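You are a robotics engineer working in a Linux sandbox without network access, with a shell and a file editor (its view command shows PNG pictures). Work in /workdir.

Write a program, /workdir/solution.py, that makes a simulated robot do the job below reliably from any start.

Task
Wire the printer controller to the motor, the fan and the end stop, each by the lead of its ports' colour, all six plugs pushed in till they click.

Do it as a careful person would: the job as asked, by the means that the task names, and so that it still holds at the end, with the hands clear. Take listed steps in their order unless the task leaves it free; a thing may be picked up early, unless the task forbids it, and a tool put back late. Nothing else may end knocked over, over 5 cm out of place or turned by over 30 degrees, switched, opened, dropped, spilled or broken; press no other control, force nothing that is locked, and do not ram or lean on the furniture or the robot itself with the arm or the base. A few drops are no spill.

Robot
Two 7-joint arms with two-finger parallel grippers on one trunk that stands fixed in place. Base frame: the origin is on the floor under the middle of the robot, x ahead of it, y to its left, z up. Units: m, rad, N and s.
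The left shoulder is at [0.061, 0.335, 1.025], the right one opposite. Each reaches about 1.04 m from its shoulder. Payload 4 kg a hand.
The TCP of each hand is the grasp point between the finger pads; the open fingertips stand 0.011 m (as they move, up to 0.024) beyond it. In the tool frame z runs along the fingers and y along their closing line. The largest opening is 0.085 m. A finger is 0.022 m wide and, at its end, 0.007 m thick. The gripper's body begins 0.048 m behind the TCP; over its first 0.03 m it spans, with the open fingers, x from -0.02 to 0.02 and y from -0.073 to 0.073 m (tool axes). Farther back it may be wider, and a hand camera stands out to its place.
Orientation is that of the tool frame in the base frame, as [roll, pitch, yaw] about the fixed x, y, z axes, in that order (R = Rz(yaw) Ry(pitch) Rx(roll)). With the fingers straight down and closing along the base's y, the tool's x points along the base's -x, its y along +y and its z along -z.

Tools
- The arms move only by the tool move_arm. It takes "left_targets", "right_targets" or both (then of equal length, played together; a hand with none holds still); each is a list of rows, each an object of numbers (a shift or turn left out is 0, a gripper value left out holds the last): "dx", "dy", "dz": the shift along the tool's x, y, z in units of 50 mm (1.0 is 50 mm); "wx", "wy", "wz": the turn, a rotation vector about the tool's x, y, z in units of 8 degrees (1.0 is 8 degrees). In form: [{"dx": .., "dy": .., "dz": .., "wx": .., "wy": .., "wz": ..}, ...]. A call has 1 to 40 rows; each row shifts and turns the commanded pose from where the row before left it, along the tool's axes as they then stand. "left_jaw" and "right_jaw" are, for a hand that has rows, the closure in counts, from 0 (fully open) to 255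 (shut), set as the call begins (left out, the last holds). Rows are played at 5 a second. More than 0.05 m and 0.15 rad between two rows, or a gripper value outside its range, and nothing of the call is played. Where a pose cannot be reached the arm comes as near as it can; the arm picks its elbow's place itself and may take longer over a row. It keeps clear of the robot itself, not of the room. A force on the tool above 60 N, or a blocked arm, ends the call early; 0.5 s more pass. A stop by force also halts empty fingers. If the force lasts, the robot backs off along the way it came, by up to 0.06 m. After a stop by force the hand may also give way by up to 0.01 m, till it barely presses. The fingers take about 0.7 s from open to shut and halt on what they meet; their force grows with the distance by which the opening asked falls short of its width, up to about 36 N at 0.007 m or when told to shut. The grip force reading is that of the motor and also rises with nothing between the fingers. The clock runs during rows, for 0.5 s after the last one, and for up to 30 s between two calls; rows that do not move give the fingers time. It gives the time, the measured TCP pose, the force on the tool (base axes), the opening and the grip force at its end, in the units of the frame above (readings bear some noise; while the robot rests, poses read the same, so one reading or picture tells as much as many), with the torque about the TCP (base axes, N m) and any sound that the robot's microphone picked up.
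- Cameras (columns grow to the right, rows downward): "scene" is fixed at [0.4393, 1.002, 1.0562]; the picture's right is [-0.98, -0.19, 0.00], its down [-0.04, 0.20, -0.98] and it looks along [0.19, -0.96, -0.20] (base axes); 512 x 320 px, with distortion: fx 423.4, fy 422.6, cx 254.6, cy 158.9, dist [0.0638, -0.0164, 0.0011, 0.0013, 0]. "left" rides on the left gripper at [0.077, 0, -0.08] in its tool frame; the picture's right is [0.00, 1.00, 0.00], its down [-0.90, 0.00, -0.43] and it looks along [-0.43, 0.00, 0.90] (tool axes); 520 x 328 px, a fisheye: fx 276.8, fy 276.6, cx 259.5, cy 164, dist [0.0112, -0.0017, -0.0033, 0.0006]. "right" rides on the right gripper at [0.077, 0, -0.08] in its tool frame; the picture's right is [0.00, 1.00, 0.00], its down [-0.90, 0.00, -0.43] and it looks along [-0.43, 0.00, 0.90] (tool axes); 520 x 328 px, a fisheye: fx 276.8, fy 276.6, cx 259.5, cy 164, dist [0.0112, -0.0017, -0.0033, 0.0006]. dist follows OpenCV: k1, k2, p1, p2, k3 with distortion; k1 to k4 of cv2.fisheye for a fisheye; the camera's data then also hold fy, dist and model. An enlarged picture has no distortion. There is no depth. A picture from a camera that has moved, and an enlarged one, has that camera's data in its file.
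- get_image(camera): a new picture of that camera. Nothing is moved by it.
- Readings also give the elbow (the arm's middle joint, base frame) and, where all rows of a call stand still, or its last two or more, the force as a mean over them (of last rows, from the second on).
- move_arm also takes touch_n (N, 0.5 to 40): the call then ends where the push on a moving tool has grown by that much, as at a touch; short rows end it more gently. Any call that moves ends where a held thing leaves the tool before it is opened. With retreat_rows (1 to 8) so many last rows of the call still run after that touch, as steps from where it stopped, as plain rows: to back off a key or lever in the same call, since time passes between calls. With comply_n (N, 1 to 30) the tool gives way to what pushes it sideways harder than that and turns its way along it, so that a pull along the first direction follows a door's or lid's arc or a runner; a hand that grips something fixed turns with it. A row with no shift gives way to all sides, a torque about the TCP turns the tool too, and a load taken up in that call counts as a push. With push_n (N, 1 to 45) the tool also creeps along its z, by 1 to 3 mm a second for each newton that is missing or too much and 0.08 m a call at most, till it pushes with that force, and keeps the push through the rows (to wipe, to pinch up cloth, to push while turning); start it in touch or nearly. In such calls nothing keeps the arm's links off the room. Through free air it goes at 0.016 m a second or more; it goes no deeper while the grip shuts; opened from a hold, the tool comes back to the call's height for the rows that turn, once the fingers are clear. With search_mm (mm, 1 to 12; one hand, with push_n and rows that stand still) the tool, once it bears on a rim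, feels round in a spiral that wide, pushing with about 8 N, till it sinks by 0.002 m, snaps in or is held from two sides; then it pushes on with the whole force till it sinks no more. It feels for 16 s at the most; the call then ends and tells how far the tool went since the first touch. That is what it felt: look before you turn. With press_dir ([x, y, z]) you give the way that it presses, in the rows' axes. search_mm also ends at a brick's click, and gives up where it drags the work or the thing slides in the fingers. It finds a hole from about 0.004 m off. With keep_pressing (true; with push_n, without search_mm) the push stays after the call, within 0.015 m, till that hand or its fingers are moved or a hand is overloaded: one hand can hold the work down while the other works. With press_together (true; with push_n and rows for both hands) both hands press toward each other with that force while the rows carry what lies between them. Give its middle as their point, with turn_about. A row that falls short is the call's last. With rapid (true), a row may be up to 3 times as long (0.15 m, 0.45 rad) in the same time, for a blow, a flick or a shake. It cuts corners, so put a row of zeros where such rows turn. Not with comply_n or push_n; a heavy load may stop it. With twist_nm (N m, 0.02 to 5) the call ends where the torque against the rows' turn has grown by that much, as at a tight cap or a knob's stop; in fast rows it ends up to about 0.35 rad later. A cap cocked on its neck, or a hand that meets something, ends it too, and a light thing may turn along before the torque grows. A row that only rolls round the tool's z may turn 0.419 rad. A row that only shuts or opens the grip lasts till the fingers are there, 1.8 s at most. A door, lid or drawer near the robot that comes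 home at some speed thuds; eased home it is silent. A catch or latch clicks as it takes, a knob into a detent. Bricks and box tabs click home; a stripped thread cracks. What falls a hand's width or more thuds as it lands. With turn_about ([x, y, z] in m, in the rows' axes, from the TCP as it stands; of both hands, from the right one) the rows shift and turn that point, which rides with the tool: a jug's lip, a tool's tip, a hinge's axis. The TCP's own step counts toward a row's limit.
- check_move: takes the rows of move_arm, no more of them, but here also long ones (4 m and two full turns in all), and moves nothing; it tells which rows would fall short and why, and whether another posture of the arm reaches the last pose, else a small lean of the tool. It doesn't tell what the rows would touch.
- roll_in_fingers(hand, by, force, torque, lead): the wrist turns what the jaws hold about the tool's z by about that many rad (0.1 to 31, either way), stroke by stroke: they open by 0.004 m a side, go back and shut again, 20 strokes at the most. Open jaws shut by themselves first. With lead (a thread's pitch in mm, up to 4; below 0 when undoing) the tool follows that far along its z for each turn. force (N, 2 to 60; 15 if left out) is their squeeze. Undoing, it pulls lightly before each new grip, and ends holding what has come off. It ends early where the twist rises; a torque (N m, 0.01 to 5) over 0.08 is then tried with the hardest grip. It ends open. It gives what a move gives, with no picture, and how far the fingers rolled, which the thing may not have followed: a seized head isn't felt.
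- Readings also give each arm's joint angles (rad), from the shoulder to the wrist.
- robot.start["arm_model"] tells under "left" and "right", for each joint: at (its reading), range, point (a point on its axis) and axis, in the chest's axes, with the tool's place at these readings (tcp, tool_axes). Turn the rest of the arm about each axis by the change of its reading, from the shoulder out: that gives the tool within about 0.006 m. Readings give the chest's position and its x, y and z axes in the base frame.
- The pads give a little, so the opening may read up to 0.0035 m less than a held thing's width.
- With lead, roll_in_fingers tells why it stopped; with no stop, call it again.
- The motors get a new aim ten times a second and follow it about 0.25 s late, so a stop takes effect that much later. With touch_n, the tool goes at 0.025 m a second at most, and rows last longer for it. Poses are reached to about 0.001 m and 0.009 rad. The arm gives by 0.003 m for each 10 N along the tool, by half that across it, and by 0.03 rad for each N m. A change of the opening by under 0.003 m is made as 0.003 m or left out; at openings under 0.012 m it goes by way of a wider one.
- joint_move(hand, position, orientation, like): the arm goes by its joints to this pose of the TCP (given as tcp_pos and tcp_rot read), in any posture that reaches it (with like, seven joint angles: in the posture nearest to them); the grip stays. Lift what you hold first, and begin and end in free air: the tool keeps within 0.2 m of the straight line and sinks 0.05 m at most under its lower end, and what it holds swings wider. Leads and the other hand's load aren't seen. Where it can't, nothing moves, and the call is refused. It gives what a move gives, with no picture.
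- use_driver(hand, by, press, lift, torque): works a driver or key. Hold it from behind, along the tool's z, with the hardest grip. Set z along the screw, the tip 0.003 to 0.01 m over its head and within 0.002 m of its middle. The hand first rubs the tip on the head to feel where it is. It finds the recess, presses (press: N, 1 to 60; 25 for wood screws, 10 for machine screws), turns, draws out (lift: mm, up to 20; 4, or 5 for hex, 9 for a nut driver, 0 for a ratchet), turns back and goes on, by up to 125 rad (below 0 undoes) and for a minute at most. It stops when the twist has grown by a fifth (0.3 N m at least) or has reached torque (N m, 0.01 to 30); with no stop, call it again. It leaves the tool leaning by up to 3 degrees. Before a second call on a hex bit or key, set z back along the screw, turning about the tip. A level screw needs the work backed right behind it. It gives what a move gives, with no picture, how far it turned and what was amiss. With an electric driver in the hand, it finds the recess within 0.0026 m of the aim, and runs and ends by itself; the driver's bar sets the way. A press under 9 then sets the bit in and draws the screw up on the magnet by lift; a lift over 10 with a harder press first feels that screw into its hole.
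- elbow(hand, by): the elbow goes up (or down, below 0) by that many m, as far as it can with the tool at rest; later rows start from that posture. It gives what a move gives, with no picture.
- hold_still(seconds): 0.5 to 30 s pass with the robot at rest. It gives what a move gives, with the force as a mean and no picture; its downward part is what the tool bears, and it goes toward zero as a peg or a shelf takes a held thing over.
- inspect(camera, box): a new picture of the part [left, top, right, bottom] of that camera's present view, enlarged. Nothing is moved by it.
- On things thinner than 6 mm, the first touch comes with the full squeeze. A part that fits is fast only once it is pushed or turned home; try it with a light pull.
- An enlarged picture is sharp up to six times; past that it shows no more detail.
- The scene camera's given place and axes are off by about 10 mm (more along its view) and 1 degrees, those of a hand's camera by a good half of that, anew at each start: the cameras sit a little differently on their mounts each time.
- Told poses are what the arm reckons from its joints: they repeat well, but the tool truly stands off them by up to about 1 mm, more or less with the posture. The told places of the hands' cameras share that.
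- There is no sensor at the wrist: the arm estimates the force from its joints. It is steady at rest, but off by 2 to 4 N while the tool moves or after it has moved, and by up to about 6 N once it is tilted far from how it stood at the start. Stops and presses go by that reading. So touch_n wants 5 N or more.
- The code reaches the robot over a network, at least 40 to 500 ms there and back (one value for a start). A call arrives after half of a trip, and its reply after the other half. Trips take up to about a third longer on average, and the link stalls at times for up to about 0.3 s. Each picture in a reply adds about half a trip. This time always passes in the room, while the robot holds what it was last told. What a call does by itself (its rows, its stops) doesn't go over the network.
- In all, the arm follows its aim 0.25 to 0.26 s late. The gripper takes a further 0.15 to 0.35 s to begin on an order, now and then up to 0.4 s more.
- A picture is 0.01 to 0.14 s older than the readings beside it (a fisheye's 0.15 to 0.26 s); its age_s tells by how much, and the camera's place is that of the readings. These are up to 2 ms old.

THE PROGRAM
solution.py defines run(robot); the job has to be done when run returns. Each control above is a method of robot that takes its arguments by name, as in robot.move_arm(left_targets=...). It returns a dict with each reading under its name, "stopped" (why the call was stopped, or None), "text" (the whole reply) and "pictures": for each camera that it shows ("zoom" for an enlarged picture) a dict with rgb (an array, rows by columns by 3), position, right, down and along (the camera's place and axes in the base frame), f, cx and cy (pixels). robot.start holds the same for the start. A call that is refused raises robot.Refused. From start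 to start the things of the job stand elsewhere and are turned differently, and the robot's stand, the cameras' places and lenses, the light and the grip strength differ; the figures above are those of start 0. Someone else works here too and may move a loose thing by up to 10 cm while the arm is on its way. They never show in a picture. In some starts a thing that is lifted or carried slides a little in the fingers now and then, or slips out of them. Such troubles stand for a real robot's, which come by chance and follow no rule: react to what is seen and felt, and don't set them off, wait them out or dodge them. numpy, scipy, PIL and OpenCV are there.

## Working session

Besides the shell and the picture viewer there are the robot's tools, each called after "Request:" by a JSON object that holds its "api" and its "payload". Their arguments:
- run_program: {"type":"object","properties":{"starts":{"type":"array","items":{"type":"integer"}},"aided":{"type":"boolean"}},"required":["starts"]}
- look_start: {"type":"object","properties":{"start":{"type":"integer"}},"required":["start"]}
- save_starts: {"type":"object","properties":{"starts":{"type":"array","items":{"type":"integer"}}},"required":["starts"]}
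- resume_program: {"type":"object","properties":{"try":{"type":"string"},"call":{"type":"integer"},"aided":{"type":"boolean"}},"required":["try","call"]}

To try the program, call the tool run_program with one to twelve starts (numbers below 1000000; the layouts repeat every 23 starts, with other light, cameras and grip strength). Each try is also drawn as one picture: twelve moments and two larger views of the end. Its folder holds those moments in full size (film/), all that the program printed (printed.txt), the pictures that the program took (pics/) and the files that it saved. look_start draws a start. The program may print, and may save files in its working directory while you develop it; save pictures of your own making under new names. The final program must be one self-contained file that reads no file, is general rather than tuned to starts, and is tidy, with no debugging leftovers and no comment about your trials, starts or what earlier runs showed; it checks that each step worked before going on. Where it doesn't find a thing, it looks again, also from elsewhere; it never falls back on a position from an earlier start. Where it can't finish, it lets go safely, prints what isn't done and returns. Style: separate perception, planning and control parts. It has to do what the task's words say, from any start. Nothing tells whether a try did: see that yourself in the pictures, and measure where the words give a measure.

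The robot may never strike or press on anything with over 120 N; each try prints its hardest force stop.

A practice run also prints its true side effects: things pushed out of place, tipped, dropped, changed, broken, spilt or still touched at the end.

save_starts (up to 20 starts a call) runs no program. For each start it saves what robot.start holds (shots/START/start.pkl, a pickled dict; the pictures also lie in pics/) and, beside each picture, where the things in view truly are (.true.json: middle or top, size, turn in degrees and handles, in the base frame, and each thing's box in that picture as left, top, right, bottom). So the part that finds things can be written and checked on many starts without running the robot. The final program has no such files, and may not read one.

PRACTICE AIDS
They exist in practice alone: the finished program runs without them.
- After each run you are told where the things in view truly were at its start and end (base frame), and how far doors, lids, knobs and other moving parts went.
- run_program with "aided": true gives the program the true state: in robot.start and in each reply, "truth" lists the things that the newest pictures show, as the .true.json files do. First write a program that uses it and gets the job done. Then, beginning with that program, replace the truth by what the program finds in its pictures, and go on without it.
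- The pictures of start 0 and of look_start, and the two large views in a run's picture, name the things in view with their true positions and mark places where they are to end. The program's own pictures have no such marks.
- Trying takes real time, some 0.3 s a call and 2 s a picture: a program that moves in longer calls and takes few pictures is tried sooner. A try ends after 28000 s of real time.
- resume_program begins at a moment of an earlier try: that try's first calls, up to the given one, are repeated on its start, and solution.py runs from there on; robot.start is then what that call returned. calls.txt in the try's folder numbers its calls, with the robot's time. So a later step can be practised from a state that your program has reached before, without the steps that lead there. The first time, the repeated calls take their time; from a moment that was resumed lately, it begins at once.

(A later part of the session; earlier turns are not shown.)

```bash
cd /workdir; cut -c1-250 runs/010_start2/out.txt | head -150
```

```text
 #1 t3 move 0  <[ 470.6  380.9 1066.3] [-180.    0. -180.]> F [-0.5, -0.2, 0.0] o 85.1 q [0.7, 0.4, 1.2, 1.5, -0.4, 1.5, -2.6]
 #2 t6 move 10  <[ 419.4  149.6 1100. ] [-180.    0. -180.]> F [1.3, -1.1, 0.4] o 85.1 q [1.4, 0.6, 1.6, 1.5, -0.6, 1.7, -3.0]
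 #3 t10 move 16  <[ 720.2  197.2 1352.4] [140.6  75.8 148.8]> F [0.7, -0.9, 1.2] o 85.1 q [1.4, 0.7, 1.8, 1.5, -1.0, 0.4, -2.7]
 #4 t20 join 0 {'hand': 'left'} <[ 720.4  197.5 1352.4] [140.8  75.7 149. ]> F [0.3, -0.1, 0.9] o 85.1 q [1.4, 0.7, 1.8, 1.5, 2.1, -0.4, 0.5]
 #5 t24 move 16  <[ 420.2  149.9 1099.5] [-179.8    0.   179.9]> F [0.5, -1.3, 0.8] o 85.1 q [1.4, 0.6, 1.7, 1.5, 2.5, -1.7, 0.2]
 > find_boxes( )
   #6 t27 move 11  <[ 639.9  280.3 1094.1] [ 179.6    0.1 -179.9]> F [0.7, -2.3, 1.3] o 85.1 q [0.4, 0.9, 1.3, 0.7, 2.3, -1.9, 0.3]
   #7 get_image 
   = find_controller() -> <[749.43 285.9  773.8 ] [ 0.   0.  -0.3]> 0.0s
   #8 t30 move 9  <[597.9 285.  971.2] [-179.6   35.1  179.7]> F [0.6, -1.0, 1.3] o 85.1 q [1.1, 0.6, 1.4, 2.0, 1.8, -0.7, 1.0]
   #9 inspect [45, 80, 478, 168]
   = find_row() -> Row controller<[747.01 285.05 770.25] [ 0.   0.  -0.1]> motor<[747.55 446.4  770.25] [ 0.   0.  -0.1]> fan<[747.03 145.84 770.25] [ 0.   0.  -0.1]> end stop<[747.35  71.52 770.25] [ 0.   0.  -0.1]> 0.1s
   > measure_ports( )
     #10 t34 move 13 {'left_jaw': 0} <[727.   72.  891.2] [179.9  19.8 179.9]> F [0.5, -0.6, 0.2] o 85.1 q [0.9, 1.1, 1.3, 1.1, 2.1, -1.2, 0.1]
     #11 inspect [211, 73, 305, 161]
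     #12 t37 move 9 {'left_jaw': 0} <[691.1  71.2 861. ] [ 180.    47.  -179.7]> F [0.3, -0.5, 1.1] o 85.1 q [1.2, 1.1, 1.2, 1.8, 1.4, -0.4, 0.8]
     #13 inspect [209, 71, 308, 159]
     #14 t40 move 9 {'left_jaw': 0} <[726.5 145.2 892.5] [-179.8   20.   179.9]> F [1.1, -1.8, -0.9] o 85.1 q [0.8, 1.1, 1.2, 1.2, 2.1, -1.1, 0.3]
     #15 inspect [213, 71, 307, 159]
     #16 t43 move 9 {'left_jaw': 0} <[690.7 146.1 860.9] [179.8  47.  179.5]> F [2.6, -0.4, 1.2] o 85.1 q [1.1, 1.0, 1.1, 1.9, 1.1, -0.5, 1.3]
     #17 inspect [209, 71, 308, 159]
     #18 t47 move 9 {'left_jaw': 0} <[736.3 285.1 875.7] [ 180.    20.1 -179.8]> F [-0.2, -0.1, 0.2] o 85.1 q [0.6, 1.0, 1.2, 1.3, 2.0, -1.1, 0.6]
     #19 inspect [133, 74, 384, 162]
     #20 t50 move 9 {'left_jaw': 0} <[690.7 284.9 860.7] [-180.    46.8  179.7]> F [1.1, -0.7, 0.7] o 85.1 q [0.8, 1.0, 1.1, 2.0, 0.9, -0.7, 1.7]
     #21 inspect [140, 72, 379, 160]
     #22 t53 move 11 {'left_jaw': 0} <[723.8 300.7 873.4] [179.8  30.1 145.1]> F [1.5, -1.2, 0.7] o 85.1 q [0.4, 1.0, 1.1, 1.5, 1.7, -1.2, 1.6]
     #23 inspect [173, 38, 386, 182]
     #24 t58 move 17 {'left_jaw': 0} <[724.6 268.7 872.9] [-179.9   29.9 -145. ]> F [-0.6, -0.4, 1.0] o 85.1 q [0.9, 1.2, 1.5, 1.4, 2.0, -1.0, -0.1]
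     #25 inspect [133, 38, 345, 182]
     #26 t61 move 11 {'left_jaw': 0} <[727.2 446.8 892.9] [-179.9   20.2  179.7]> F [0.2, -1.4, 0.8] o 85.1 q [0.3, 1.0, 1.2, 1.3, 1.9, -1.2, 0.9]
     #27 inspect [212, 70, 305, 158]
     #28 t64 move 9 {'left_jaw': 0} <[690.9 445.6 860.4] [179.4  46.9 179.6]> F [0.5, -1.6, 0.5] o 85.1 q [0.4, 0.9, 1.0, 2.0, 1.0, -0.9, 1.9]
     #29 inspect [210, 72, 308, 160]
     = calibrate() -> [<[-0.2   4.3  -0.25] [ 0.1 -0.8 -0.1]>, Row controller<[748.7  280.27 774.02] [ 0.   0.  -0.1]> motor<[748.6  440.25 774.2 ] [ 0.   0.  -0.1]> fan<[748.51 140.21 774.25] [ 0.   0.  -0.1]> end stop<[748.72  65.17 774.14] [ 0.   
   < measure_ports True
 > wire( )
   > step( )
     > survey( )
       #30 t68 move 13 {'left_jaw': 0} <[ 615.9  373.9 1015.7] [-179.8    0.  -179.9]> F [0.7, -1.1, 0.8] o 85.1 q [0.4, 0.9, 1.3, 1.1, 2.3, -1.7, 0.6]
       #31 inspect [115, 13, 412, 205]
       = find_plugs(V31 Row ) -> [Plug(blue <[732.17 515.81 745.85] [ 0.  0. -5.]> s=1.00), Plug(blue <[720.46 416.83 745.85] [ 0.  0. -5.]> s=1.00), Plug(red <[699.48 247.42 745.85] [  0.   0. -10.]> s=1.00), Plug(red <[712.69 346.4  745.85] [  0.  
       #32 t72 move 13 {'left_jaw': 0} <[ 615.3  132.3 1016.3] [-179.9    0.   179.7]> F [0.5, -1.4, -0.6] o 85.1 q [0.8, 0.9, 1.3, 0.9, 2.2, -1.8, 0.1]
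       #33 inspect [115, 12, 411, 205]
       = find_plugs(V33 Row ) -> [Plug(red <[712.82 348.85 745.85] [ 0.  0. -5.]> s=0.99), Plug(red <[698.98 248.92 745.85] [  0.   0. -10.]> s=1.00), Plug(red <[647.84 -53.83 745.85] [  0.   0. -20.]> s=0.57), Plug(yellow <[650.46  -1.83 745.85] [  
     < survey [Plug(blue <[732.17 515.81 745.85] [ 0.  0. -5.]> s=1.00), Plug(blue <[720.46 416.83 745.85] [ 0.  0. -5.]> s=1.00), Plug(red <[699.48 247.42 745.85] [  0.   0. -10.]> s=1.00), Plug(red <[712.69 346.4  745.85] [  0.   0. -10.]> s=1.00),
       = plug_grip(Row Plug(blue <[732.17 515.81 745.85] [ 0.  0. -5.]> s=1.00) motor/blue ) -> Grip(Style(back 16.5 lean 12 roll 0 gap 5.0 h 1 sq True) cost 0.00 stretch 0.620 <[711.23 517.64 767.12] [180.  12. 175.]>) 0.1s
       = plug_grip(Row Plug(blue <[720.46 416.83 745.85] [ 0.  0. -5.]> s=1.00) controller/blue ) -> Grip(Style(back 16.5 lean 12 roll 0 gap 5.0 h 1 sq True) cost 0.00 stretch 0.585 <[699.52 418.67 767.12] [180.  12. 175.]>) 0.1s
       = plug_grip(Row Plug(red <[699.48 247.42 745.85] [  0.   0. -10.]> s=1.00) fan/red ) -> Grip(Style(back 16.5 lean 12 roll 0 gap 5.0 h 1 sq True) cost 0.00 stretch 0.561 <[678.78 251.07 767.12] [180.  12. 170.]>) 0.1s
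       = plug_grip(Row Plug(red <[712.69 346.4  745.85] [  0.   0. -10.]> s=1.00) controller/red ) -> Grip(Style(back 16.5 lean 12 roll 0 gap 5.0 h 1 sq True) cost 0.00 stretch 0.571 <[691.99 350.05 767.12] [180.  12. 170.]>) 0.1s
       = plug_grip(Row Plug(yellow <[650.46  -1.83 745.85] [  0.   0. -20.]> s=1.00) end stop/yellow ) -> Grip(Style(back 16.5 lean 12 roll 0 gap 5.0 h 1 sq True) cost 0.00 stretch 0.595 <[630.71   5.36 767.12] [180.  12. 160.]>) 0.1s
       = plug_grip(Row Plug(yellow <[683.97 104.02 745.85] [  0.   0. -15.]> s=1.00) controller/yellow ) -> Grip(Style(back 16.5 lean 12 roll 0 gap 5.0 h 1 sq True) cost 0.00 stretch 0.580 <[663.67 109.46 767.12] [180.  12. 165.]>) 0.1s
     = next_plug() -> [Plug(red <[699.48 247.42 745.85] [  0.   0. -10.]> s=1.00), fan/red] 0.5s
     > look_closely( Plug(red <[699.48 247.42 745.85] [  0.   0. -10.]> s=1.00) )
       #34 t76 move 11 {'left_jaw': 0} <[708.9 246.  884. ] [-179.9   -3.1  170.1]> F [0.8, -0.7, -0.1] o 85.1 q [0.4, 1.2, 1.2, 0.7, 2.2, -1.7, 0.4]
       #35 inspect [213, 55, 313, 155]
       = find_plugs(V35 Row ) -> [Plug(red <[698.99 248.42 745.85] [  0.   0. -10.]> s=1.00)] 0.2s
       = fit_plug(V35 red <[698.99 248.42 745.85] [  0.   0. -10.]> [3, 3, 0.5000, 1.5000, 1.5000, 8] ) -> Plug(red <[701.4  249.96 746.99] [-0.1 -0.3 -7.1]> s=0.99) 0.1s
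     < look_closely Plug(red <[701.4  249.96 746.99] [-0.1 -0.3 -7.1]> s=0.99)
     = plug_grip(Row Plug(red <[701.4  249.96 746.99] [-0.1 -0.3 -7.1]> s=0.99) fan/red ) -> Grip(Style(back 16.5 lean 12 roll 0 gap 5.0 h 1 sq True) cost 0.00 stretch 0.561 <[680.66 252.56 767.16] [-179.9   12.3  172.9]>) 0.1s
     > pick( Plug(red <[701.4  249.96 746.99] [-0.1 -0.3 -7.1]> s=0.99) Grip(Style(back 16.5 lean 12 roll 0 gap 5.0 h 1 sq True) cost 0.00 stretch 0.561 <[680.66 252.56 767.16] [-179.9   12.3  172.9]>) )
       > lower_onto( Grip(Style(back 16.5 lean 12 roll 0 gap 5.0 h 1 sq True) cost 0.00 stretch 0.561 <[680.66 252.56 767.16] [-179.9   12.3  172.9]>) )
         #36 t80 move 7 {'left_jaw': 186} <[671.8 253.5 806.1] [180.   12.4 173.1]> F [1.1, -1.1, 0.5] o 23.3 q [0.7, 1.1, 1.2, 1.5, 1.9, -1.1, 0.8]
         #37 t82 move 3 {'touch_n': 7} <[677.7 253.2 780.4] [180.   12.4 173. ]> F [0.9, -1.5, 0.8] o 23.3 q [0.7, 1.2, 1.1, 1.5, 1.9, -1.1, 0.8]
         #38 t84 move 3  <[677.6 252.7 781.7] [-179.7   12.   172.6]> F [0.9, -0.9, 0.9] o 23.3 q [0.7, 1.2, 1.1, 1.4, 1.9, -1.1, 0.8]
         #39 t85 move 3  <[678.6 252.9 780.7] [-180.    12.4  173. ]> F [1.8, -1.3, 0.3] o 23.3 q [0.7, 1.2, 1.1, 1.5, 1.9, -1.1, 0.8]
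         #40 t86 move 3  <[677.4 252.7 780.5] [-180.    12.4  173. ]> F [2.1, -1.1, -0.2] o 23.3 q [0.7, 1.2, 1.1, 1.5, 1.9, -1.1, 0.8]
         #41 t88 move 3  <[677.4 252.7 780.5] [-180.    12.4  173. ]> F [2.2, -1.1, -0.1] o 23.3 q [0.7, 1.2, 1.1, 1.5, 1.9, -1.1, 0.8]
         #42 t90 move 8 {'touch_n': 6} <[681.  252.7 767.7] [-179.7   12.   172.6]> F [1.9, 0.5, 0.2] o 23.3 q [0.7, 1.2, 1.1, 1.4, 1.9, -1.1, 0.8]
       #43 inspect [219, 175, 307, 263]
       = fit_plug(V43 red <[701.4  249.96 746.99] [-0.1 -0.3 -7.1]> [2, 2, 0.4000, 1, 1, 4] ) -> Plug(red <[699.8  250.12 747.3 ] [ 0.1  0.9 -6.9]> s=0.95) 0.1s
       #44 t93 move 6 {'left_jaw': 255} <[681.1 252.7 767.9] [-179.7   12.   172.6]> F [1.9, 0.4, 0.1] o 12.9 q [0.7, 1.2, 1.1, 1.4, 1.9, -1.1, 0.8]
     < pick <[-14.31  -0.    23.91] [180. -13. 180.]>
     > lift( <[-14.31  -0.    23.91] [180. -13. 180.]> )
       #45 t96 move 5 {'touch_n': 12} <[660.9 255.1 810.6] [-179.7   12.   172.6]> F [1.7, -1.5, -1.3] o 12.9 q [0.7, 1.1, 1.2, 1.5, 1.9, -1.1, 0.8]
     > insert( fan/red <[-14.31  -0.    23.91] [180. -13. 180.]> )
       #46 t105 move 9 {'touch_n': 12} <[674.4 140.7 793.7] [179.7  12.7 179.8]> F [-0.6, -2.2, 1.0] o 12.9 q [0.9, 1.2, 1.2, 1.4, 1.9, -1.1, 0.4]
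       > check_hold( red <[-14.31  -0.    23.91] [180. -13. 180.]> 0.0129 )
         #47 inspect [219, 173, 307, 261]
           = fit_plug(V47 red <[693.62 140.76 773.53] [ 0.3  0.2 -0.1]> [2, 0.3000, 2, 1, 5, 0.5000] 0.0040 usable=<function locate_in_hand.<locals>.<lambda> at 0x7fa8cbbdefc0>) -> Plug(red <[694.92 141.27 772.74] [ 0.5  0.2 -0.1]> s=1.00) 0.1s
         = locate_in_hand(V47 <[674.4 140.7 793.7] [179.7  12.7 179.8]> 0.0129 red <[-14.31  -0.    23.91] [180. -13. 180.]> [2, 0.3000, 2, 1, 5, 0.5000] ) -> Plug(red <[-15.4    0.51  24.96] [-179.8  -12.9  179.9]> s=1.00) 0.1s
       < check_hold <[-14.31  -0.    23.91] [180. -13. 180.]>
       #48 t107 move 6  <[709.3 140.6 795.2] [-179.7   13.4 -180. ]> F [1.6, -1.3, -0.7] o 12.9 q [0.8, 1.2, 1.2, 1.2, 2.0, -1.2, 0.3]
       > push_home( fan/red <[-14.31  -0.    23.91] [180. -13. 180.]> feel=False)
         #49 t109 move 5 {'touch_n': 8} <[720.3 140.  795. ] [-180.    12.7  179.9]> F [-0.4, -1.1, 2.1] o 12.9 q [0.8, 1.2, 1.2, 1.1, 2.0, -1.2, 0.3]
         #50 t110 move 3  <[720.1 139.9 794.6] [ 179.8   13.4 -180. ]> F [1.0, -1.5, 3.1] o 12.9 q [0.8, 1.2, 1.2, 1.2, 2.0, -1.2, 0.3]
         #51 t111 move 3  <[720.5 140.1 794.8] [-179.7   12.8 -180. ]> F [-0.3, -2.3, 3.3] o 12.9 q [0.8, 1.2, 1.2, 1.1, 2.0, -1.2, 0.3]
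         #52 t113 move 3  <[720.4 140.  794.8] [179.9  12.9 179.8]> F [1.0, -2.2, 2.7] o 12.9 q [0.8, 1.2, 1.2, 1.1, 2.0, -1.2, 0.3]
         #53 t114 move 3  <[720.5 140.  794.7] [179.9  12.8 179.8]> F [-1.6, -2.1, 4.4] o 12.9 q [0.8, 1.2, 1.2, 1.1, 2.0, -1.2, 0.3]
         #54 t118 move 22 {'touch_n': 22} <[727.2 139.8 795.6] [179.8  11.7 179.9]> F [-2.4, -0.5, 3.1] o 12.9 q [0.7, 1.2, 1.2, 1.1, 2.0, -1.2, 0.3] heard: snap stopped in row 14 (left hand): the force on the tool changed by as much as was asked; th
       < push_home True
       > let_go( 0.0129 )
         #55 t120 move 6 {'left_jaw': 186} <[727.2 139.8 795.6] [179.8  11.7 179.9]> F [0.9, -0.6, 0.0] o 22.9 q [0.7, 1.2, 1.2, 1.1, 2.0, -1.2, 0.3]
         #56 t122 move 6  <[719.9 139.8 834. ] [179.8  11.7 179.9]> F [0.5, -0.4, -0.6] o 22.9 q [0.8, 1.2, 1.2, 1.1, 2.0, -1.3, 0.2]
   > step( )
     > survey( )
       #57 t125 move 11 {'left_jaw': 0} <[ 615.4  133.  1014.9] [179.9   0.1 179.9]> F [1.2, -1.1, -0.6] o 85.1 q [0.8, 0.9, 1.3, 0.9, 2.2, -1.8, 0.1]
       #58 inspect [113, 12, 411, 205]
       = find_plugs(V58 Row ) -> [Plug(red <[710.25 340.88 745.85] [ 0.  0. 40.]> s=1.00), Plug(yellow <[650.46  -1.83 745.85] [  0.   0. -20.]> s=1.00), Plug(yellow <[682.18 103.1  745.85] [  0.   0. -20.]> s=1.00)] 0.2s
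       #59 t129 move 12 {'left_jaw': 0} <[ 615.3  373.1 1015.3] [-180.     0.   179.9]> F [1.7, -0.4, 2.5] o 85.1 q [0.4, 0.9, 1.3, 1.1, 2.3, -1.7, 0.6]
       #60 inspect [114, 13, 411, 205]
       = find_plugs(V60 Row ) -> [Plug(blue <[733.17 515.8  745.85] [ 0.  0. -5.]> s=1.00), Plug(blue <[718.34 415.88 745.85] [  0.   0. -10.]> s=1.00), Plug(red <[710.84 340.12 745.85] [ 0.  0. 35.]> s=1.00)] 0.2s
     < survey [Plug(blue <[733.17 515.8  745.85] [ 0.  0. -5.]> s=1.00), Plug(blue <[718.34 415.88 745.85] [  0.   0. -10.]> s=1.00), Plug(red <[710.25 340.88 745.85] [ 0.  0. 40.]> s=1.00), Plug(yellow <[650.46  -1.83 745.85] [  0.   0. -20.]> s=1.0
       = plug_grip(Row Plug(blue <[733.17 515.8  745.85] [ 0.  0. -5.]> s=1.00) motor/blue ) -> Grip(Style(back 16.5 lean 12 roll 0 gap 5.0 h 1 sq True) cost 0.00 stretch 0.621 <[712.23 517.64 767.12] [180.  12. 175.]>) 0.1s
       = plug_grip(Row Plug(blue <[718.34 415.88 745.85] [  0.   0. -10.]> s=1.00) controller/blue ) -> Grip(Style(back 16.5 lean 12 roll 0 gap 5.0 h 1 sq True) cost 0.00 stretch 0.585 <[697.64 419.53 767.12] [180.  12. 170.]>) 0.1s
       = plug_grip(Row Plug(red <[710.25 340.88 745.85] [ 0.  0. 40.]> s=1.00) controller/red ) -> Grip(Style(back 16.5 lean 12 roll 0 gap 5.0 h 1 sq True) cost 0.00 stretch 0.588 <[694.15 327.37 767.12] [-180.   12. -140.]>) 0.1s
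       = plug_grip(Row Plug(yellow <[650.46  -1.83 745.85] [  0.   0. -20.]> s=1.00) end stop/yellow ) -> Grip(Style(back 16.5 lean 12 roll 0 gap 5.0 h 1 sq True) cost 0.00 stretch 0.595 <[630.71   5.36 767.12] [180.  12. 160.]>) 0.1s
       = plug_grip(Row Plug(yellow <[682.18 103.1  745.85] [  0.   0. -20.]> s=1.00) controller/yellow ) -> Grip(Style(back 16.5 lean 12 roll 0 gap 5.0 h 1 sq True) cost 0.00 stretch 0.579 <[662.43 110.29 767.12] [180.  12. 160.]>) 0.1s
     = next_plug() -> [Plug(red <[710.25 340.88 745.85] [ 0.  0. 40.]> s=1.00), controller/red] 0.5s
     > look_closely( Plug(red <[710.25 340.88 745.85] [ 0.  0. 40.]> s=1.00) )
       #61 t133 move 12 {'left_jaw': 0} <[717.7 346.3 884.4] [-179.8   -3.2 -140.3]> F [1.8, -1.4, 1.3] o 85.1 q [0.3, 1.2, 1.2, 0.7, 2.1, -1.7, -0.3]
       #62 inspect [214, 56, 314, 155]
       = find_plugs(V62 Row ) -> [Plug(red <[709.34 339.62 745.85] [ 0.  0. 35.]> s=1.00)] 0.1s
       = fit_plug(V62 red <[709.34 339.62 745.85] [ 0.  0. 35.]> [3, 3, 0.5000, 1.5000, 1.5000, 8] ) -> Plug(red <[710.66 341.25 747.72] [-0.4 -0.7 37.2]> s=0.92) 0.1s
     < look_closely Plug(red <[710.66 341.25 747.72] [-0.4 -0.7 37.2]> s=0.92)
     = plug_grip(Row Plug(red <[710.66 341.25 747.72] [-0.4 -0.7 37.2]> s=0.92) controller/red ) -> Grip(Style(back 16.5 lean 12 roll 0 gap 5.0 h 1 sq True) cost 0.00 stretch 0.581 <[693.87 328.68 767.31] [-179.6   12.7 -142.7]>) 0.1s
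     > pick( Plug(red <[710.66 341.25 747.72] [-0.4 -0.7 37.2]> s=0.92) Grip(Style(back 16.5 lean 12 roll 0 gap 5.0 h 1 sq True) cost 0.00 stretch 0.581 <[693.87 328.68 767.31] [-179.6   12.7 -142.7]>) )
       > lower_onto( Grip(Style(back 16.5 lean 12 roll 0 gap 5.0 h 1 sq True) cost 0.00 stretch 0.581 <[693.87 328.68 767.31] [-179.6   12.7 -142.7]>) )
         #63 t137 move 7 {'left_jaw': 186} <[686.9 324.2 805.4] [-179.7   12.9 -142.6]> F [0.0, -0.2, 1.1] o 23.7 q [0.6, 1.2, 1.3, 1.4, 2.0, -1.2, -0.0]
         #64 t139 move 3 {'touch_n': 7} <[691.4 327.  781.2] [-179.7   12.9 -142.6]> F [-0.5, 0.0, 1.1] o 23.7 q [0.6, 1.2, 1.3, 1.4, 2.0, -1.1, -0.0]
         #65 t140 move 3  <[691.5 327.  781.2] [-179.7   12.9 -142.6]> F [-0.4, 0.0, 1.1] o 23.7 q [0.6, 1.2, 1.3, 1.4, 2.0, -1.1, -0.0]
         #66 t142 move 3  <[691.9 326.3 781.5] [-179.8   12.4 -143.1]> F [-0.6, 0.4, 0.5] o 23.7 q [0.6, 1.2, 1.3, 1.4, 2.0, -1.2, 0.0]
         #67 t143 move 3  <[691.2 327.5 780.2] [-179.4   12.6 -142.6]> F [0.0, 0.5, 0.5] o 23.7 q [0.6, 1.2, 1.3, 1.4, 1.9, -1.1, 0.0]
         #68 t144 move 3  <[691.5 326.3 780.6] [-179.4   12.6 -142.6]> F [0.4, 0.8, 0.3] o 23.7 q [0.6, 1.2, 1.3, 1.4, 1.9, -1.1, 0.0]
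         #69 t147 move 8 {'touch_n': 6} <[693.4 328.7 768.2] [-179.9   12.8 -142.7]> F [0.5, -0.4, 0.1] o 23.7 q [0.6, 1.3, 1.3, 1.4, 1.9, -1.1, 0.0]
       #70 inspect [218, 175, 306, 263]
       = fit_plug(V70 red <[710.66 341.25 747.72] [-0.4 -0.7 37.2]> [2, 2, 0.4000, 1, 1, 4] ) -> Plug(red <[709.34 340.16 747.32] [-0.2  0.8 37.1]> s=0.96) 0.1s
       #71 t150 move 6 {'left_jaw': 255} <[693.5 328.6 768.4] [-179.9   12.8 -142.7]> F [0.5, -0.4, 0.1] o 12.9 q [0.6, 1.3, 1.3, 1.4, 1.9, -1.1, 0.0]
     < pick <[-14.52  -0.    24.7 ] [180.  -13.5 180. ]>
     > lift( <[-14.52  -0.    24.7 ] [180.  -13.5 180. ]> )
       #72 t153 move 5 {'touch_n': 12} <[676.8 316.8 810.7] [-179.9   12.8 -142.7]> F [0.6, -0.2, 0.1] o 12.9 q [0.7, 1.2, 1.3, 1.4, 2.0, -1.2, -0.0]
     > insert( controller/red <[-14.52  -0.    24.7 ] [180.  -13.5 180. ]> )
       #73 t158 move 12 {'touch_n': 12} <[673.9 280.  794.6] [179.9  13.7 179.7]> F [0.1, 0.0, -0.2] o 13.3 q [0.7, 1.1, 1.2, 1.5, 1.9, -1.0, 0.7]
       > check_hold( red <[-14.52  -0.    24.7 ] [180.  -13.5 180. ]> 0.0129 )
         #74 inspect [219, 173, 307, 261]
           = fit_plug(V74 red <[693.86 279.93 774.04] [ 0.1 -0.2 -0.3]> [2, 0.3000, 2, 1, 5, 0.5000] 0.0040 usable=<function locate_in_hand.<locals>.<lambda> at 0x7fa8cbbdf740>) -> Plug(red <[694.51 280.51 773.06] [ 0.  -0.1 -0.2]> s=1.00) 0.1s
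         = locate_in_hand(V74 <[673.9 280.  794.6] [179.9  13.7 179.7]> 0.0133 red <[-14.52  -0.    24.7 ] [180.  -13.5 180. ]> [2, 0.3000, 2, 1, 5, 0.5000] ) -> Plug(red <[-14.92   0.59  25.81] [180.  -13.6 179.9]> s=1.00) 0.1s
       < check_hold <[-14.52  -0.    24.7 ] [180.  -13.5 180. ]>
       #75 t160 move 6  <[708.5 280.5 794.9] [179.9  13.7 179.7]> F [-0.4, -0.5, 0.8] o 12.9 q [0.6, 1.2, 1.2, 1.4, 1.9, -1.1, 0.6]
       > push_home( controller/red <[-14.52  -0.    24.7 ] [180.  -13.5 180. ]> feel=False)
         #76 t162 move 5 {'touch_n': 8} <[719.7 280.7 794.8] [-179.9   13.1 -179.7]> F [-1.8, -0.3, -0.8] o 12.9 q [0.6, 1.2, 1.1, 1.3, 2.0, -1.1, 0.6]
         #77 t164 move 3  <[719.5 280.9 794.6] [-179.7   13.6  179.9]> F [-3.3, -0.8, 0.1] o 12.9 q [0.6, 1.2, 1.1, 1.3, 1.9, -1.1, 0.6]
         #78 t165 move 3  <[719.4 280.5 794.5] [-180.    13.8 -180. ]> F [-4.2, -0.9, 0.3] o 12.9 q [0.6, 1.2, 1.1, 1.3, 1.9, -1.1, 0.6]
         #79 t166 move 3  <[719.5 280.2 794.6] [180.   13.5 179.6]> F [-4.6, -0.9, 0.8] o 12.9 q [0.6, 1.2, 1.1, 1.3, 1.9, -1.1, 0.6]
         #80 t168 move 3  <[719.7 279.9 794.4] [179.7  13.5 179.7]> F [-6.7, -1.3, 1.0] o 12.9 q [0.6, 1.2, 1.1, 1.3, 2.0, -1.1, 0.6]
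         #81 t170 move 23 {'touch_n': 22} <[720.2 280.  795.2] [ 179.8   13.2 -180. ]> F [-2.6, -1.3, 1.5] o 12.9 q [0.6, 1.2, 1.2, 1.3, 1.9, -1.1, 0.6] stopped in row 10 (left hand): the force on the tool changed by as much as was asked; the command
       < push_home False
       #82 t174 move 12  <[674.6 280.1 793.9] [-179.9   14.   179.5]> F [2.3, -2.6, 0.1] o 12.9 q [0.7, 1.1, 1.2, 1.5, 1.9, -1.0, 0.7]
       > check_hold( red <[-14.52  -0.    24.7 ] [180.  -13.5 180. ]> 0.0129 )
         #83 inspect [219, 173, 307, 261]
           = fit_plug(V83 red <[694.66 279.89 773.44] [-0.1 -0.4 -0.5]> [2, 0.3000, 2, 1, 5, 0.5000] 0.0040 usable=<function locate_in_hand.<locals>.<lambda> at 0x7fa8cbbdea20>) -> Plug(red <[695.9  280.3  772.85] [-0.1 -3.6 -0.4]> s=1.00) 0.1s
```

View /workdir/runs/010_start2/film.png

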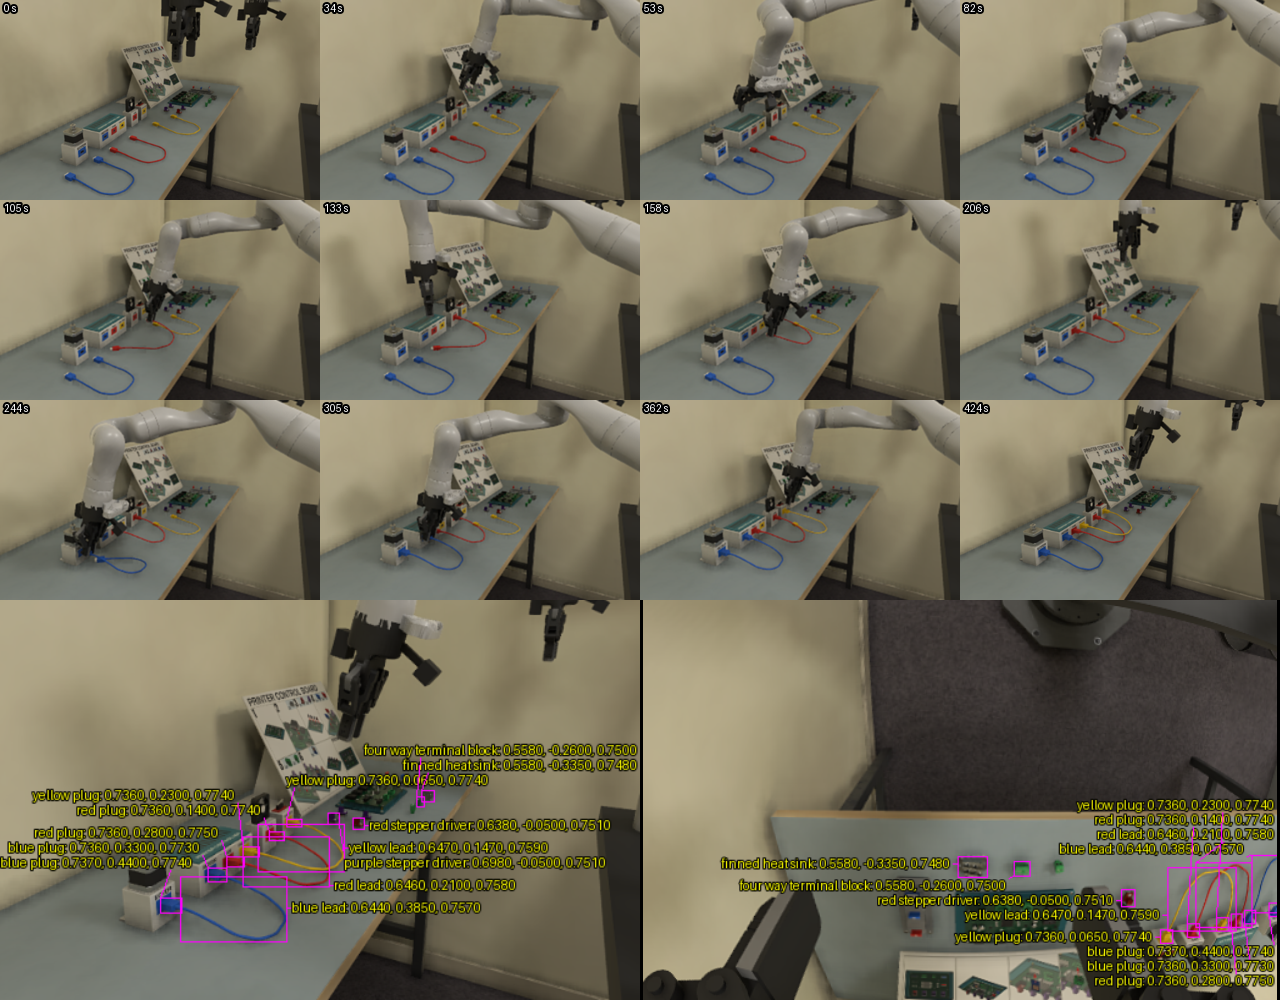

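```bash
cd /workdir && cat > tools/show.sh <<'EOF'
# usage: show.sh run [pattern]
grep -v -E 'plug_grip|find_plugs|inspect|> step|> survey|< survey' runs/$1*/out.txt | sed -E 's/ q \[[^]]*\]//; s/^ +/ /; s/usable=.*>\)/)/' | cut -c1-${2:-230}
EOF
grep -n 'stopped' runs/010_start2/out.txt | sed 's/.*stopped/stopped/' | sort | uniq -c; sh tools/show.sh 010 | sed -n '/^ #82/,$p' | grep -v -E 'lower_onto|look_closely|> pick|> lift|check_hold|> insert|let_go|= fit_plug\(.*0\.3000' | cut -c1-200; tail -5 runs/010_start2/out.txt; tail -3 runs/010_start2/calls.txt
```

```text
      1 stopped in row 10 (left hand): the force on the tool changed by as much as was asked; the commanded pose now lies on the row's line, as far along as the tool got
      1 stopped in row 14 (left hand): the force on the tool changed by as much as was asked; the commanded pose now lies on the row's line, as far along as the tool got
      2 stopped in row 17 (left hand): the force on the tool changed by as much as was asked; the commanded pose now lies on the row's line, as far along as the tool got
      1 stopped in row 18 (left hand): the force on the tool changed by as much as was asked; the commanded pose now lies on the row's line, as far along as the tool got
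      1 stopped in row 19 (left hand): the force on the tool changed by as much as was asked; the commanded pose now lies on the row's line, as far along as the tool got
      1 stopped in row 5 (left hand): it sank and bears again, or is held from two sides; the commanded pose is now the measured one
      1 stopped in row 5 (left hand): the force on the tool changed by as much as was asked; the commanded pose now lies on the row's line, as far along as the tool got
 #82 t174 move 12  <[674.6 280.1 793.9] [-179.9   14.   179.5]> F [2.3, -2.6, 0.1] o 12.9
 = locate_in_hand(V83 <[674.6 280.1 793.9] [-179.9   14.   179.5]> 0.0129 red <[-14.52  -0.    24.7 ] [180.  -13.5 180. ]> [2, 0.3000, 2, 1, 5, 0.5000] ) -> Plug(red <[-15.58   0.42  25.57] [-180.   -
 #84 t176 move 6  <[708.  280.5 793.9] [179.9  13.7 180. ]> F [0.9, -2.2, 0.0] o 12.9
 > push_home( controller/red <[-14.52  -0.    24.7 ] [180.  -13.5 180. ]> feel=True)
 #85 t178 move 5 {'touch_n': 8} <[719.5 280.1 795.1] [-180.    13.6  180. ]> F [-1.6, -1.8, 0.2] o 12.9
 #86 t179 move 3  <[719.5 280.1 795.1] [-180.    13.6  180. ]> F [-1.6, -1.8, 0.2] o 12.9
 #87 t180 move 3  <[719.7 280.1 795.1] [-180.    13.6  180. ]> F [-2.2, -2.1, 0.7] o 12.9
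 #88 t182 move 3  <[720.4 280.  794.7] [-180.    13.7  179.9]> F [-3.8, -2.2, 2.4] o 12.9
 #89 t183 move 3  <[720.7 280.2 795. ] [180.   13.2 179.7]> F [-2.4, -2.1, 2.5] o 12.9
 #90 t194 move 5 {'push_n': 28, 'search_mm': 4, 'press_dir': [-0.97, 0.0, 0.23]} <[730.3 279.2 798.7] [ 178.5    3.6 -179.5]> F [1.0, -0.9, 0.0] o 12.9 the left tool went since the first touch: [0.009
 < push_home True
 #91 t196 move 6 {'left_jaw': 186} <[730.3 279.1 797.9] [ 178.5    3.7 -179.5]> F [1.5, -0.5, 0.0] o 22.9
 #92 t198 move 7  <[728.3 278.1 838.2] [ 178.5    3.7 -179.5]> F [-0.2, -1.4, -0.1] o 22.9
 #93 t202 move 12 {'left_jaw': 0} <[ 616.6  372.  1015.6] [-180.     0.1 -179.8]> F [1.9, -0.7, 0.0] o 85.1
 #95 t206 move 12 {'left_jaw': 0} <[ 613.8  133.  1014.1] [179.9   0.  179.8]> F [0.9, -0.8, 0.0] o 85.1
 = next_plug() -> [Plug(blue <[732.17 515.81 745.85] [ 0.  0. -5.]> s=1.00), motor/blue] 0.3s
 #97 t211 move 18 {'left_jaw': 0} <[733.2 511.9 885.9] [178.5   0.7 174.8]> F [1.1, -1.3, 0.3] o 85.1
 = fit_plug(V98 blue <[730.05 514.35 745.85] [  0.   0. -10.]> [3, 3, 0.5000, 1.5000, 1.5000, 8] ) -> Plug(blue <[733.22 515.81 747.42] [-0.4 -1.5 -7.6]> s=0.99) 0.1s
 #99 t215 move 7 {'left_jaw': 171} <[702.4 520.4 806. ] [-179.6   13.5  172.7]> F [1.1, -1.3, 0.9] o 28.1
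 #100 t218 move 3 {'touch_n': 7} <[708.8 518.5 781. ] [-179.6   13.4  172.1]> F [1.3, -0.1, -1.0] o 28.1
 #101 t219 move 3  <[709.2 520.  780.9] [-179.6   13.4  172.6]> F [1.2, -0.4, -1.0] o 28.1
 #102 t220 move 3  <[708.3 519.6 781. ] [-179.1   13.7  172.7]> F [1.1, 0.0, -0.8] o 28.1
 #103 t222 move 3  <[708.9 518.6 781.2] [-179.6   13.4  172.6]> F [1.3, 0.1, 0.3] o 28.1
 #104 t223 move 3  <[709.2 520.1 780.9] [-179.6   13.4  172.1]> F [1.1, 0.5, 0.0] o 28.1
 #105 t225 move 8 {'touch_n': 6} <[712.6 518.  767.7] [-179.6   13.4  172.6]> F [1.2, -0.5, -0.3] o 28.1
 = fit_plug(V106 blue <[733.22 515.81 747.42] [-0.4 -1.5 -7.6]> [2, 2, 0.4000, 1, 1, 4] ) -> Plug(blue <[732.83 516.03 746.45] [ 0.   1.1 -7.6]> s=0.97) 0.1s
 #107 t228 move 6 {'left_jaw': 255} <[712.4 518.1 767.6] [-179.9   13.9  172.5]> F [1.5, -0.7, 0.1] o 18.1
 < pick <[-14.84   0.    25.38] [180.  -14.5 180. ]>
 #108 t231 move 5 {'touch_n': 12} <[690.6 521.8 810.5] [-179.6   13.6  172.6]> F [1.3, -1.2, -0.2] o 18.1
 #109 t238 move 8 {'touch_n': 12} <[673.1 440.7 795.4] [-179.9   14.7 -180. ]> F [1.4, -0.6, -0.6] o 18.1
 = locate_in_hand(V110 <[673.1 440.7 795.4] [-179.9   14.7 -180. ]> 0.0181 blue <[-14.84   0.    25.38] [180.  -14.5 180. ]> [2, 0.3000, 2, 1, 5, 0.5000] ) -> Plug(blue <[-15.21   0.1   26.29] [-179.6
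 #111 t241 move 6  <[707.2 439.1 794.8] [-179.9   14.7 -180. ]> F [0.5, -1.2, -0.5] o 18.1
 > push_home( motor/blue <[-14.84   0.    25.38] [180.  -14.5 180. ]> feel=False)
 #112 t242 move 5 {'touch_n': 8} <[719.3 441.  796.1] [180.   14.3 179.6]> F [-0.2, -0.5, 1.7] o 18.1
 #113 t244 move 3  <[719.5 440.4 795.8] [179.9  14.4 179.6]> F [-0.7, -0.1, 4.0] o 18.1
 #114 t245 move 3  <[719.2 439.9 795.7] [ 179.9   14.7 -179.9]> F [0.4, -0.5, 3.6] o 18.1
 #115 t247 move 3  <[719.3 440.1 795.7] [-179.8   14.5 -180. ]> F [-1.0, -1.1, 5.6] o 18.1
 #116 t248 move 3  <[719.3 440.1 795.6] [-179.8   14.5 -180. ]> F [-1.1, -1.2, 5.6] o 18.1
 #117 t252 move 23 {'touch_n': 22} <[726.9 440.4 796.1] [-179.6   13.7  179.9]> F [-3.0, -2.4, 3.8] o 18.1 heard: snap stopped in row 17 (left hand): the force on the tool changed by as much as was as
 < push_home True
 #118 t255 move 6 {'left_jaw': 170} <[726.9 440.4 796.1] [-179.6   13.7  179.9]> F [1.0, -1.5, 0.6] o 28.9
 #119 t257 move 7  <[718.1 440.7 833.9] [-179.6   13.7 -180. ]> F [0.4, -1.8, 0.2] o 28.9
 #120 t260 move 12 {'left_jaw': 0} <[ 615.8  372.8 1015.2] [-179.8    0.1  179.9]> F [1.1, -1.8, -0.1] o 85.1
 #122 t264 move 12 {'left_jaw': 0} <[ 615.2  132.9 1014.4] [179.9   0.  180. ]> F [2.2, -2.1, 0.2] o 85.1
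 = next_plug() -> [Plug(blue <[714.5  417.1  745.85] [ 0.  0. 35.]> s=1.00), controller/blue] 0.3s
 #124 t268 move 16 {'left_jaw': 0} <[721.9 423.  885.2] [ 179.8   -2.8 -145.2]> F [2.6, -1.6, -1.2] o 85.1
 = fit_plug(V125 blue <[714.5  418.1  745.85] [ 0.  0. 35.]> [3, 3, 0.5000, 1.5000, 1.5000, 8] ) -> Plug(blue <[716.07 418.53 747.38] [-0.5 -0.4 35.8]> s=0.87) 0.1s
 #126 t272 move 7 {'left_jaw': 171} <[692.3 401.  806.7] [-179.5   12.4 -144.3]> F [0.8, -0.3, -0.4] o 28.5
 #127 t274 move 3 {'touch_n': 7} <[696.5 404.8 781.2] [-179.5   12.4 -143.8]> F [1.1, -1.0, 1.9] o 28.5
 #128 t277 move 8 {'touch_n': 6} <[699.8 406.4 767.1] [-179.5   12.4 -144.3]> F [0.7, -1.9, 1.1] o 28.5
 = fit_plug(V129 blue <[716.07 418.53 747.38] [-0.5 -0.4 35.8]> [2, 2, 0.4000, 1, 1, 4] ) -> Plug(blue <[715.66 418.38 746.43] [-0.2  1.  35.8]> s=0.91) 0.1s
 #130 t280 move 6 {'left_jaw': 255} <[699.8 406.3 767.3] [-179.5   12.4 -144.2]> F [0.6, -1.8, 1.0] o 18.1
 < pick <[-14.98   0.    24.44] [180.  -13.4 180. ]>
 #131 t283 move 5 {'touch_n': 12} <[682.2 395.1 810.9] [-179.5   12.4 -144.3]> F [1.3, -0.7, 0.5] o 18.1
 #132 t289 move 12 {'touch_n': 12} <[673.4 330.1 793.8] [-179.9   13.1 -179.8]> F [2.1, -0.3, -0.2] o 18.1
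 = locate_in_hand(V133 <[673.4 330.1 793.8] [-179.9   13.1 -179.8]> 0.0181 blue <[-14.98   0.    24.44] [180.  -13.4 180. ]> [2, 0.3000, 2, 1, 5, 0.5000] ) -> Plug(blue <[-15.09   0.35  25.22] [-179.4
 #134 t292 move 6  <[708.7 330.7 793.8] [179.9  13.6 179.6]> F [-0.1, -2.2, -0.1] o 18.1
 > push_home( controller/blue <[-14.98   0.    24.44] [180.  -13.4 180. ]> feel=False)
 #135 t293 move 5 {'touch_n': 8} <[719.4 330.7 795.2] [179.9  13.7 179.6]> F [-0.2, -1.1, 1.5] o 18.1 stopped in row 5 (left hand): the force on the tool changed by as much as was asked; the commanded
 #136 t295 move 3  <[719.6 330.6 793.9] [-179.9   13.3 -179.8]> F [0.1, -0.9, 0.5] o 18.1
 #137 t296 move 3  <[719.5 330.2 794.6] [-179.9   13.4  179.7]> F [-1.2, -0.4, 2.4] o 18.1
 #138 t297 move 3  <[719.4 329.8 794.6] [179.6  13.4 179.6]> F [-1.4, -0.5, 3.0] o 18.1
 #139 t299 move 3  <[719.9 330.  794.7] [-179.7   13.2 -179.8]> F [-2.5, -1.3, 3.3] o 18.1
 #140 t303 move 23 {'touch_n': 22} <[727.8 330.1 795.5] [ 180.    12.7 -180. ]> F [-2.8, -0.8, 4.1] o 18.1 heard: snap stopped in row 17 (left hand): the force on the tool changed by as much as was as
 < push_home True
 #141 t305 move 6 {'left_jaw': 170} <[728.  331.1 793.7] [-179.8   13.4 -180. ]> F [1.4, -0.7, 0.9] o 28.9
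 #142 t307 move 6  <[719.3 330.8 832.4] [-179.8   13.3 -180. ]> F [0.8, 0.0, -0.2] o 28.9
 #143 t310 move 12 {'left_jaw': 0} <[ 615.9  372.6 1015.6] [180.   -0.2 180. ]> F [0.8, -1.5, 0.5] o 85.1
 #145 t314 move 12 {'left_jaw': 0} <[ 615.4  132.1 1014.1] [180.   -0.2 180. ]> F [1.5, -1.5, 0.8] o 85.1
 = next_plug() -> [Plug(yellow <[650.46  -1.83 745.85] [  0.   0. -20.]> s=1.00), end stop/yellow] 0.2s
 #147 t317 move 11 {'left_jaw': 0} <[655.1  -2.8 885.2] [-179.8   -0.8  160. ]> F [0.9, -0.8, 0.2] o 85.1
 = fit_plug(V148 yellow <[649.96  -1.83 745.85] [  0.   0. -20.]> [3, 3, 0.5000, 1.5000, 1.5000, 8] ) -> Plug(yellow <[653.29  -1.51 743.43] [ -0.2  -2.  -17.1]> s=0.94) 0.1s
 #149 t321 move 7 {'left_jaw': 177} <[623.    8.9 806.5] [-179.6   14.2  162.6]> F [0.2, -1.1, -0.3] o 25.5
 #150 t323 move 3 {'touch_n': 7} <[628.4   6.2 781. ] [180.   13.8 163. ]> F [0.8, -0.4, 0.0] o 25.5
 #151 t325 move 3  <[628.3   6.2 781.2] [-179.6   14.2  163.1]> F [0.9, -0.1, -0.5] o 25.5
 #152 t326 move 3  <[628.3   6.3 780.4] [180.   13.9 163.1]> F [0.8, 0.0, -0.7] o 25.5
 #153 t327 move 3  <[628.8   5.3 781.4] [-180.    13.9  163. ]> F [1.1, -0.7, -0.8] o 25.9
 #154 t329 move 3  <[628.3   6.3 780.4] [-179.6   14.2  163.2]> F [1.2, -0.5, -0.4] o 25.9
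 #155 t331 move 8 {'touch_n': 6} <[631.8   6.4 767. ] [-179.7   14.1  162.8]> F [1.3, -1.0, -0.3] o 25.5
 = fit_plug(V156 yellow <[653.29  -1.51 743.43] [ -0.2  -2.  -17.1]> [2, 2, 0.4000, 1, 1, 4] ) -> Plug(yellow <[654.03  -1.53 745.05] [ -0.2  -0.2 -17.1]> s=0.95) 0.1s
 #157 t334 move 6 {'left_jaw': 255} <[631.9   6.4 767.3] [-179.7   14.1  162.8]> F [1.4, -0.7, -0.2] o 15.5
 < pick <[-17.53  -0.    27.04] [180.  -13.9 180. ]>
 #158 t337 move 5 {'touch_n': 12} <[610.9  12.7 810.1] [-179.7   14.1  162.8]> F [1.4, -1.4, -0.8] o 15.5
 #159 t344 move 8 {'touch_n': 12} <[670.3  65.6 796.6] [180.   13.7 179.7]> F [1.1, -0.8, 0.9] o 15.5
 = locate_in_hand(V160 <[670.3  65.6 796.6] [180.   13.7 179.7]> 0.0155 yellow <[-17.53  -0.    27.04] [180.  -13.9 180. ]> [2, 0.3000, 2, 1, 5, 0.5000] ) -> Plug(yellow <[-15.92   0.21  26.14] [-179.
 #161 t346 move 6  <[705.1  65.  796.1] [-179.9   14.3  179.8]> F [2.5, -1.4, 0.0] o 15.5
 > push_home( end stop/yellow <[-17.53  -0.    27.04] [180.  -13.9 180. ]> feel=False)
 #162 t348 move 5 {'touch_n': 8} <[716.4  65.5 795.9] [179.8  13.6 179.7]> F [1.9, -1.8, -0.2] o 15.5
 #163 t350 move 3  <[716.7  65.7 796.2] [ 180.    14.  -179.9]> F [0.1, -0.6, 0.7] o 15.5
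 #164 t351 move 3  <[715.6  64.9 796.2] [-180.    14.   179.6]> F [0.3, -0.2, 0.9] o 15.5
 #165 t352 move 3  <[716.5  65.5 795.9] [-180.    14.  -179.9]> F [1.1, -0.4, 0.7] o 15.5
 #166 t354 move 3  <[716.5  65.5 796.1] [-180.    14.   179.6]> F [1.0, -0.3, 0.9] o 15.5
 #167 t358 move 23 {'touch_n': 22} <[726.5  64.8 796.2] [-179.9   13.4  180. ]> F [-0.1, -0.6, 0.9] o 15.5 heard: snap stopped in row 18 (left hand): the force on the tool changed by as much as was as
 < push_home True
 #168 t360 move 6 {'left_jaw': 178} <[727.3  65.  796. ] [179.9  13.8 179.9]> F [1.5, -0.8, 0.9] o 25.2
 #169 t362 move 6  <[717.1  65.  834.5] [179.9  13.8 179.9]> F [0.6, -0.5, 0.9] o 25.2
 #170 t366 move 12 {'left_jaw': 0} <[ 616.2  134.  1015.1] [-179.9    0.1  179.6]> F [1.0, -1.0, 0.0] o 85.1
 #172 t370 move 12 {'left_jaw': 0} <[ 615.5  373.  1015. ] [ 179.9   -0.2 -180. ]> F [1.4, -1.4, -0.5] o 85.1
 = next_plug() -> [Plug(yellow <[683.38 104.36 745.85] [  0.   0. -30.]> s=1.00), controller/yellow] 0.1s
 #174 t374 move 15 {'left_jaw': 0} <[691.   99.  885.6] [-180.    -2.5  149.7]> F [0.6, -1.3, 0.5] o 85.1
 = fit_plug(V175 yellow <[683.38 104.36 745.85] [  0.   0. -30.]> [3, 3, 0.5000, 1.5000, 1.5000, 8] ) -> Plug(yellow <[686.68 103.94 743.16] [ -0.2  -2.  -28.4]> s=0.94) 0.1s
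 #176 t378 move 7 {'left_jaw': 177} <[658.7 119.4 806. ] [-179.7   13.8  151.9]> F [2.0, -1.3, 0.8] o 26.3
 #177 t380 move 3 {'touch_n': 7} <[664.2 116.4 781. ] [179.9  14.  151.7]> F [1.9, -1.2, 1.2] o 26.3
 #178 t382 move 3  <[663.5 116.5 780.8] [-179.6   14.1  151.4]> F [1.9, -1.9, 0.8] o 26.3
 #179 t383 move 3  <[663.5 116.6 780.5] [-179.6   14.   151.9]> F [1.6, -1.8, 0.8] o 26.3
 #180 t384 move 3  <[664.6 115.9 781.2] [179.9  14.  151.4]> F [1.9, -1.0, -0.2] o 26.3
 #181 t386 move 3  <[663.3 116.5 781.7] [179.9  14.  151.9]> F [3.0, -1.2, 0.8] o 26.3
 #182 t388 move 8 {'touch_n': 6} <[666.2 115.  766.8] [-179.8   14.4  151.5]> F [3.1, 0.3, 1.0] o 26.3
 = fit_plug(V183 yellow <[686.68 103.94 743.16] [ -0.2  -2.  -28.4]> [2, 2, 0.4000, 1, 1, 4] ) -> Plug(yellow <[687.31 103.26 744.63] [ -0.4  -0.1 -28.7]> s=0.93) 0.1s
 #184 t391 move 6 {'left_jaw': 255} <[666.3 115.  767.1] [-179.4   14.1  151.6]> F [2.6, 0.2, 0.2] o 15.5
 < pick <[-17.89  -0.    27.48] [180.  -14.3 180. ]>
 #185 t394 move 5 {'touch_n': 12} <[647.4 125.8 809.2] [-179.4   14.1  151.6]> F [0.7, -2.1, -0.2] o 15.5
 #186 t402 move 10 {'touch_n': 12} <[669.2 230.5 796.4] [179.6  14.5 179.9]> F [1.6, -1.6, -0.1] o 15.5
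 = locate_in_hand(V187 <[669.2 230.5 796.4] [179.6  14.5 179.9]> 0.0155 yellow <[-17.89  -0.    27.48] [180.  -14.3 180. ]> [2, 0.3000, 2, 1, 5, 0.5000] ) -> Plug(yellow <[-16.33   0.18  25.27] [-179.
 #188 t404 move 6  <[704.6 230.1 796.8] [-179.7   14.2 -180. ]> F [0.9, -0.4, 1.1] o 15.5
 > push_home( controller/yellow <[-17.89  -0.    27.48] [180.  -14.3 180. ]> feel=False)
 #189 t406 move 5 {'touch_n': 8} <[716.  230.7 796.8] [-180.    14.6  179.5]> F [0.5, -1.7, 0.7] o 15.5
 #190 t408 move 3  <[715.1 229.6 794.9] [179.7  13.8 179.9]> F [0.9, 0.1, 0.2] o 15.5
 #191 t409 move 3  <[715.8 231.  796.5] [ 180.    14.5 -180. ]> F [1.9, -0.7, 0.6] o 15.5
 #192 t410 move 3  <[715.5 229.6 796.3] [ 180.    14.5 -180. ]> F [2.2, -0.3, 0.1] o 15.5
 #193 t412 move 3  <[716.  230.9 796.3] [-179.8   14.1  179.6]> F [1.9, -0.2, -0.3] o 15.5
 #194 t416 move 23 {'touch_n': 22} <[726.2 230.1 795.9] [-179.9   13.2  179.7]> F [-1.6, 0.1, 0.6] o 15.5 heard: snap stopped in row 19 (left hand): the force on the tool changed by as much as was ask
 < push_home True
 #195 t418 move 6 {'left_jaw': 178} <[726.4 231.2 796.5] [-179.9   14.2  179.6]> F [1.8, -0.6, 1.8] o 25.2
 #196 t420 move 6  <[717.  230.7 834.8] [-179.9   14.1  179.6]> F [0.9, 0.1, -0.6] o 25.2
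 > clear_hands( )
 #197 t424 move 13  <[ 540.3  253.3 1025.5] [-179.8   15.1 -180. ]> F [2.5, -1.2, 0.6] o 25.2
 #198 get_image 
         #195 t418 move 6 {'left_jaw': 178} <[726.4 231.2 796.5] [-179.9   14.2  179.6]> F [1.8, -0.6, 1.8] o 25.2 q [0.6, 1.2, 1.1, 1.3, 2.0, -1.1, 0.5]
         #196 t420 move 6  <[717.  230.7 834.8] [-179.9   14.1  179.6]> F [0.9, 0.1, -0.6] o 25.2 q [0.7, 1.1, 1.1, 1.3, 2.0, -1.1, 0.5]
 > clear_hands( )
   #197 t424 move 13  <[ 540.3  253.3 1025.5] [-179.8   15.1 -180. ]> F [2.5, -1.2, 0.6] o 25.2 q [1.1, 0.6, 1.5, 1.7, 2.4, -1.2, 0.5]
 #198 get_image 
196 420.2 s move_arm
197 423.6 s move_arm
198 423.9 s get_image
```

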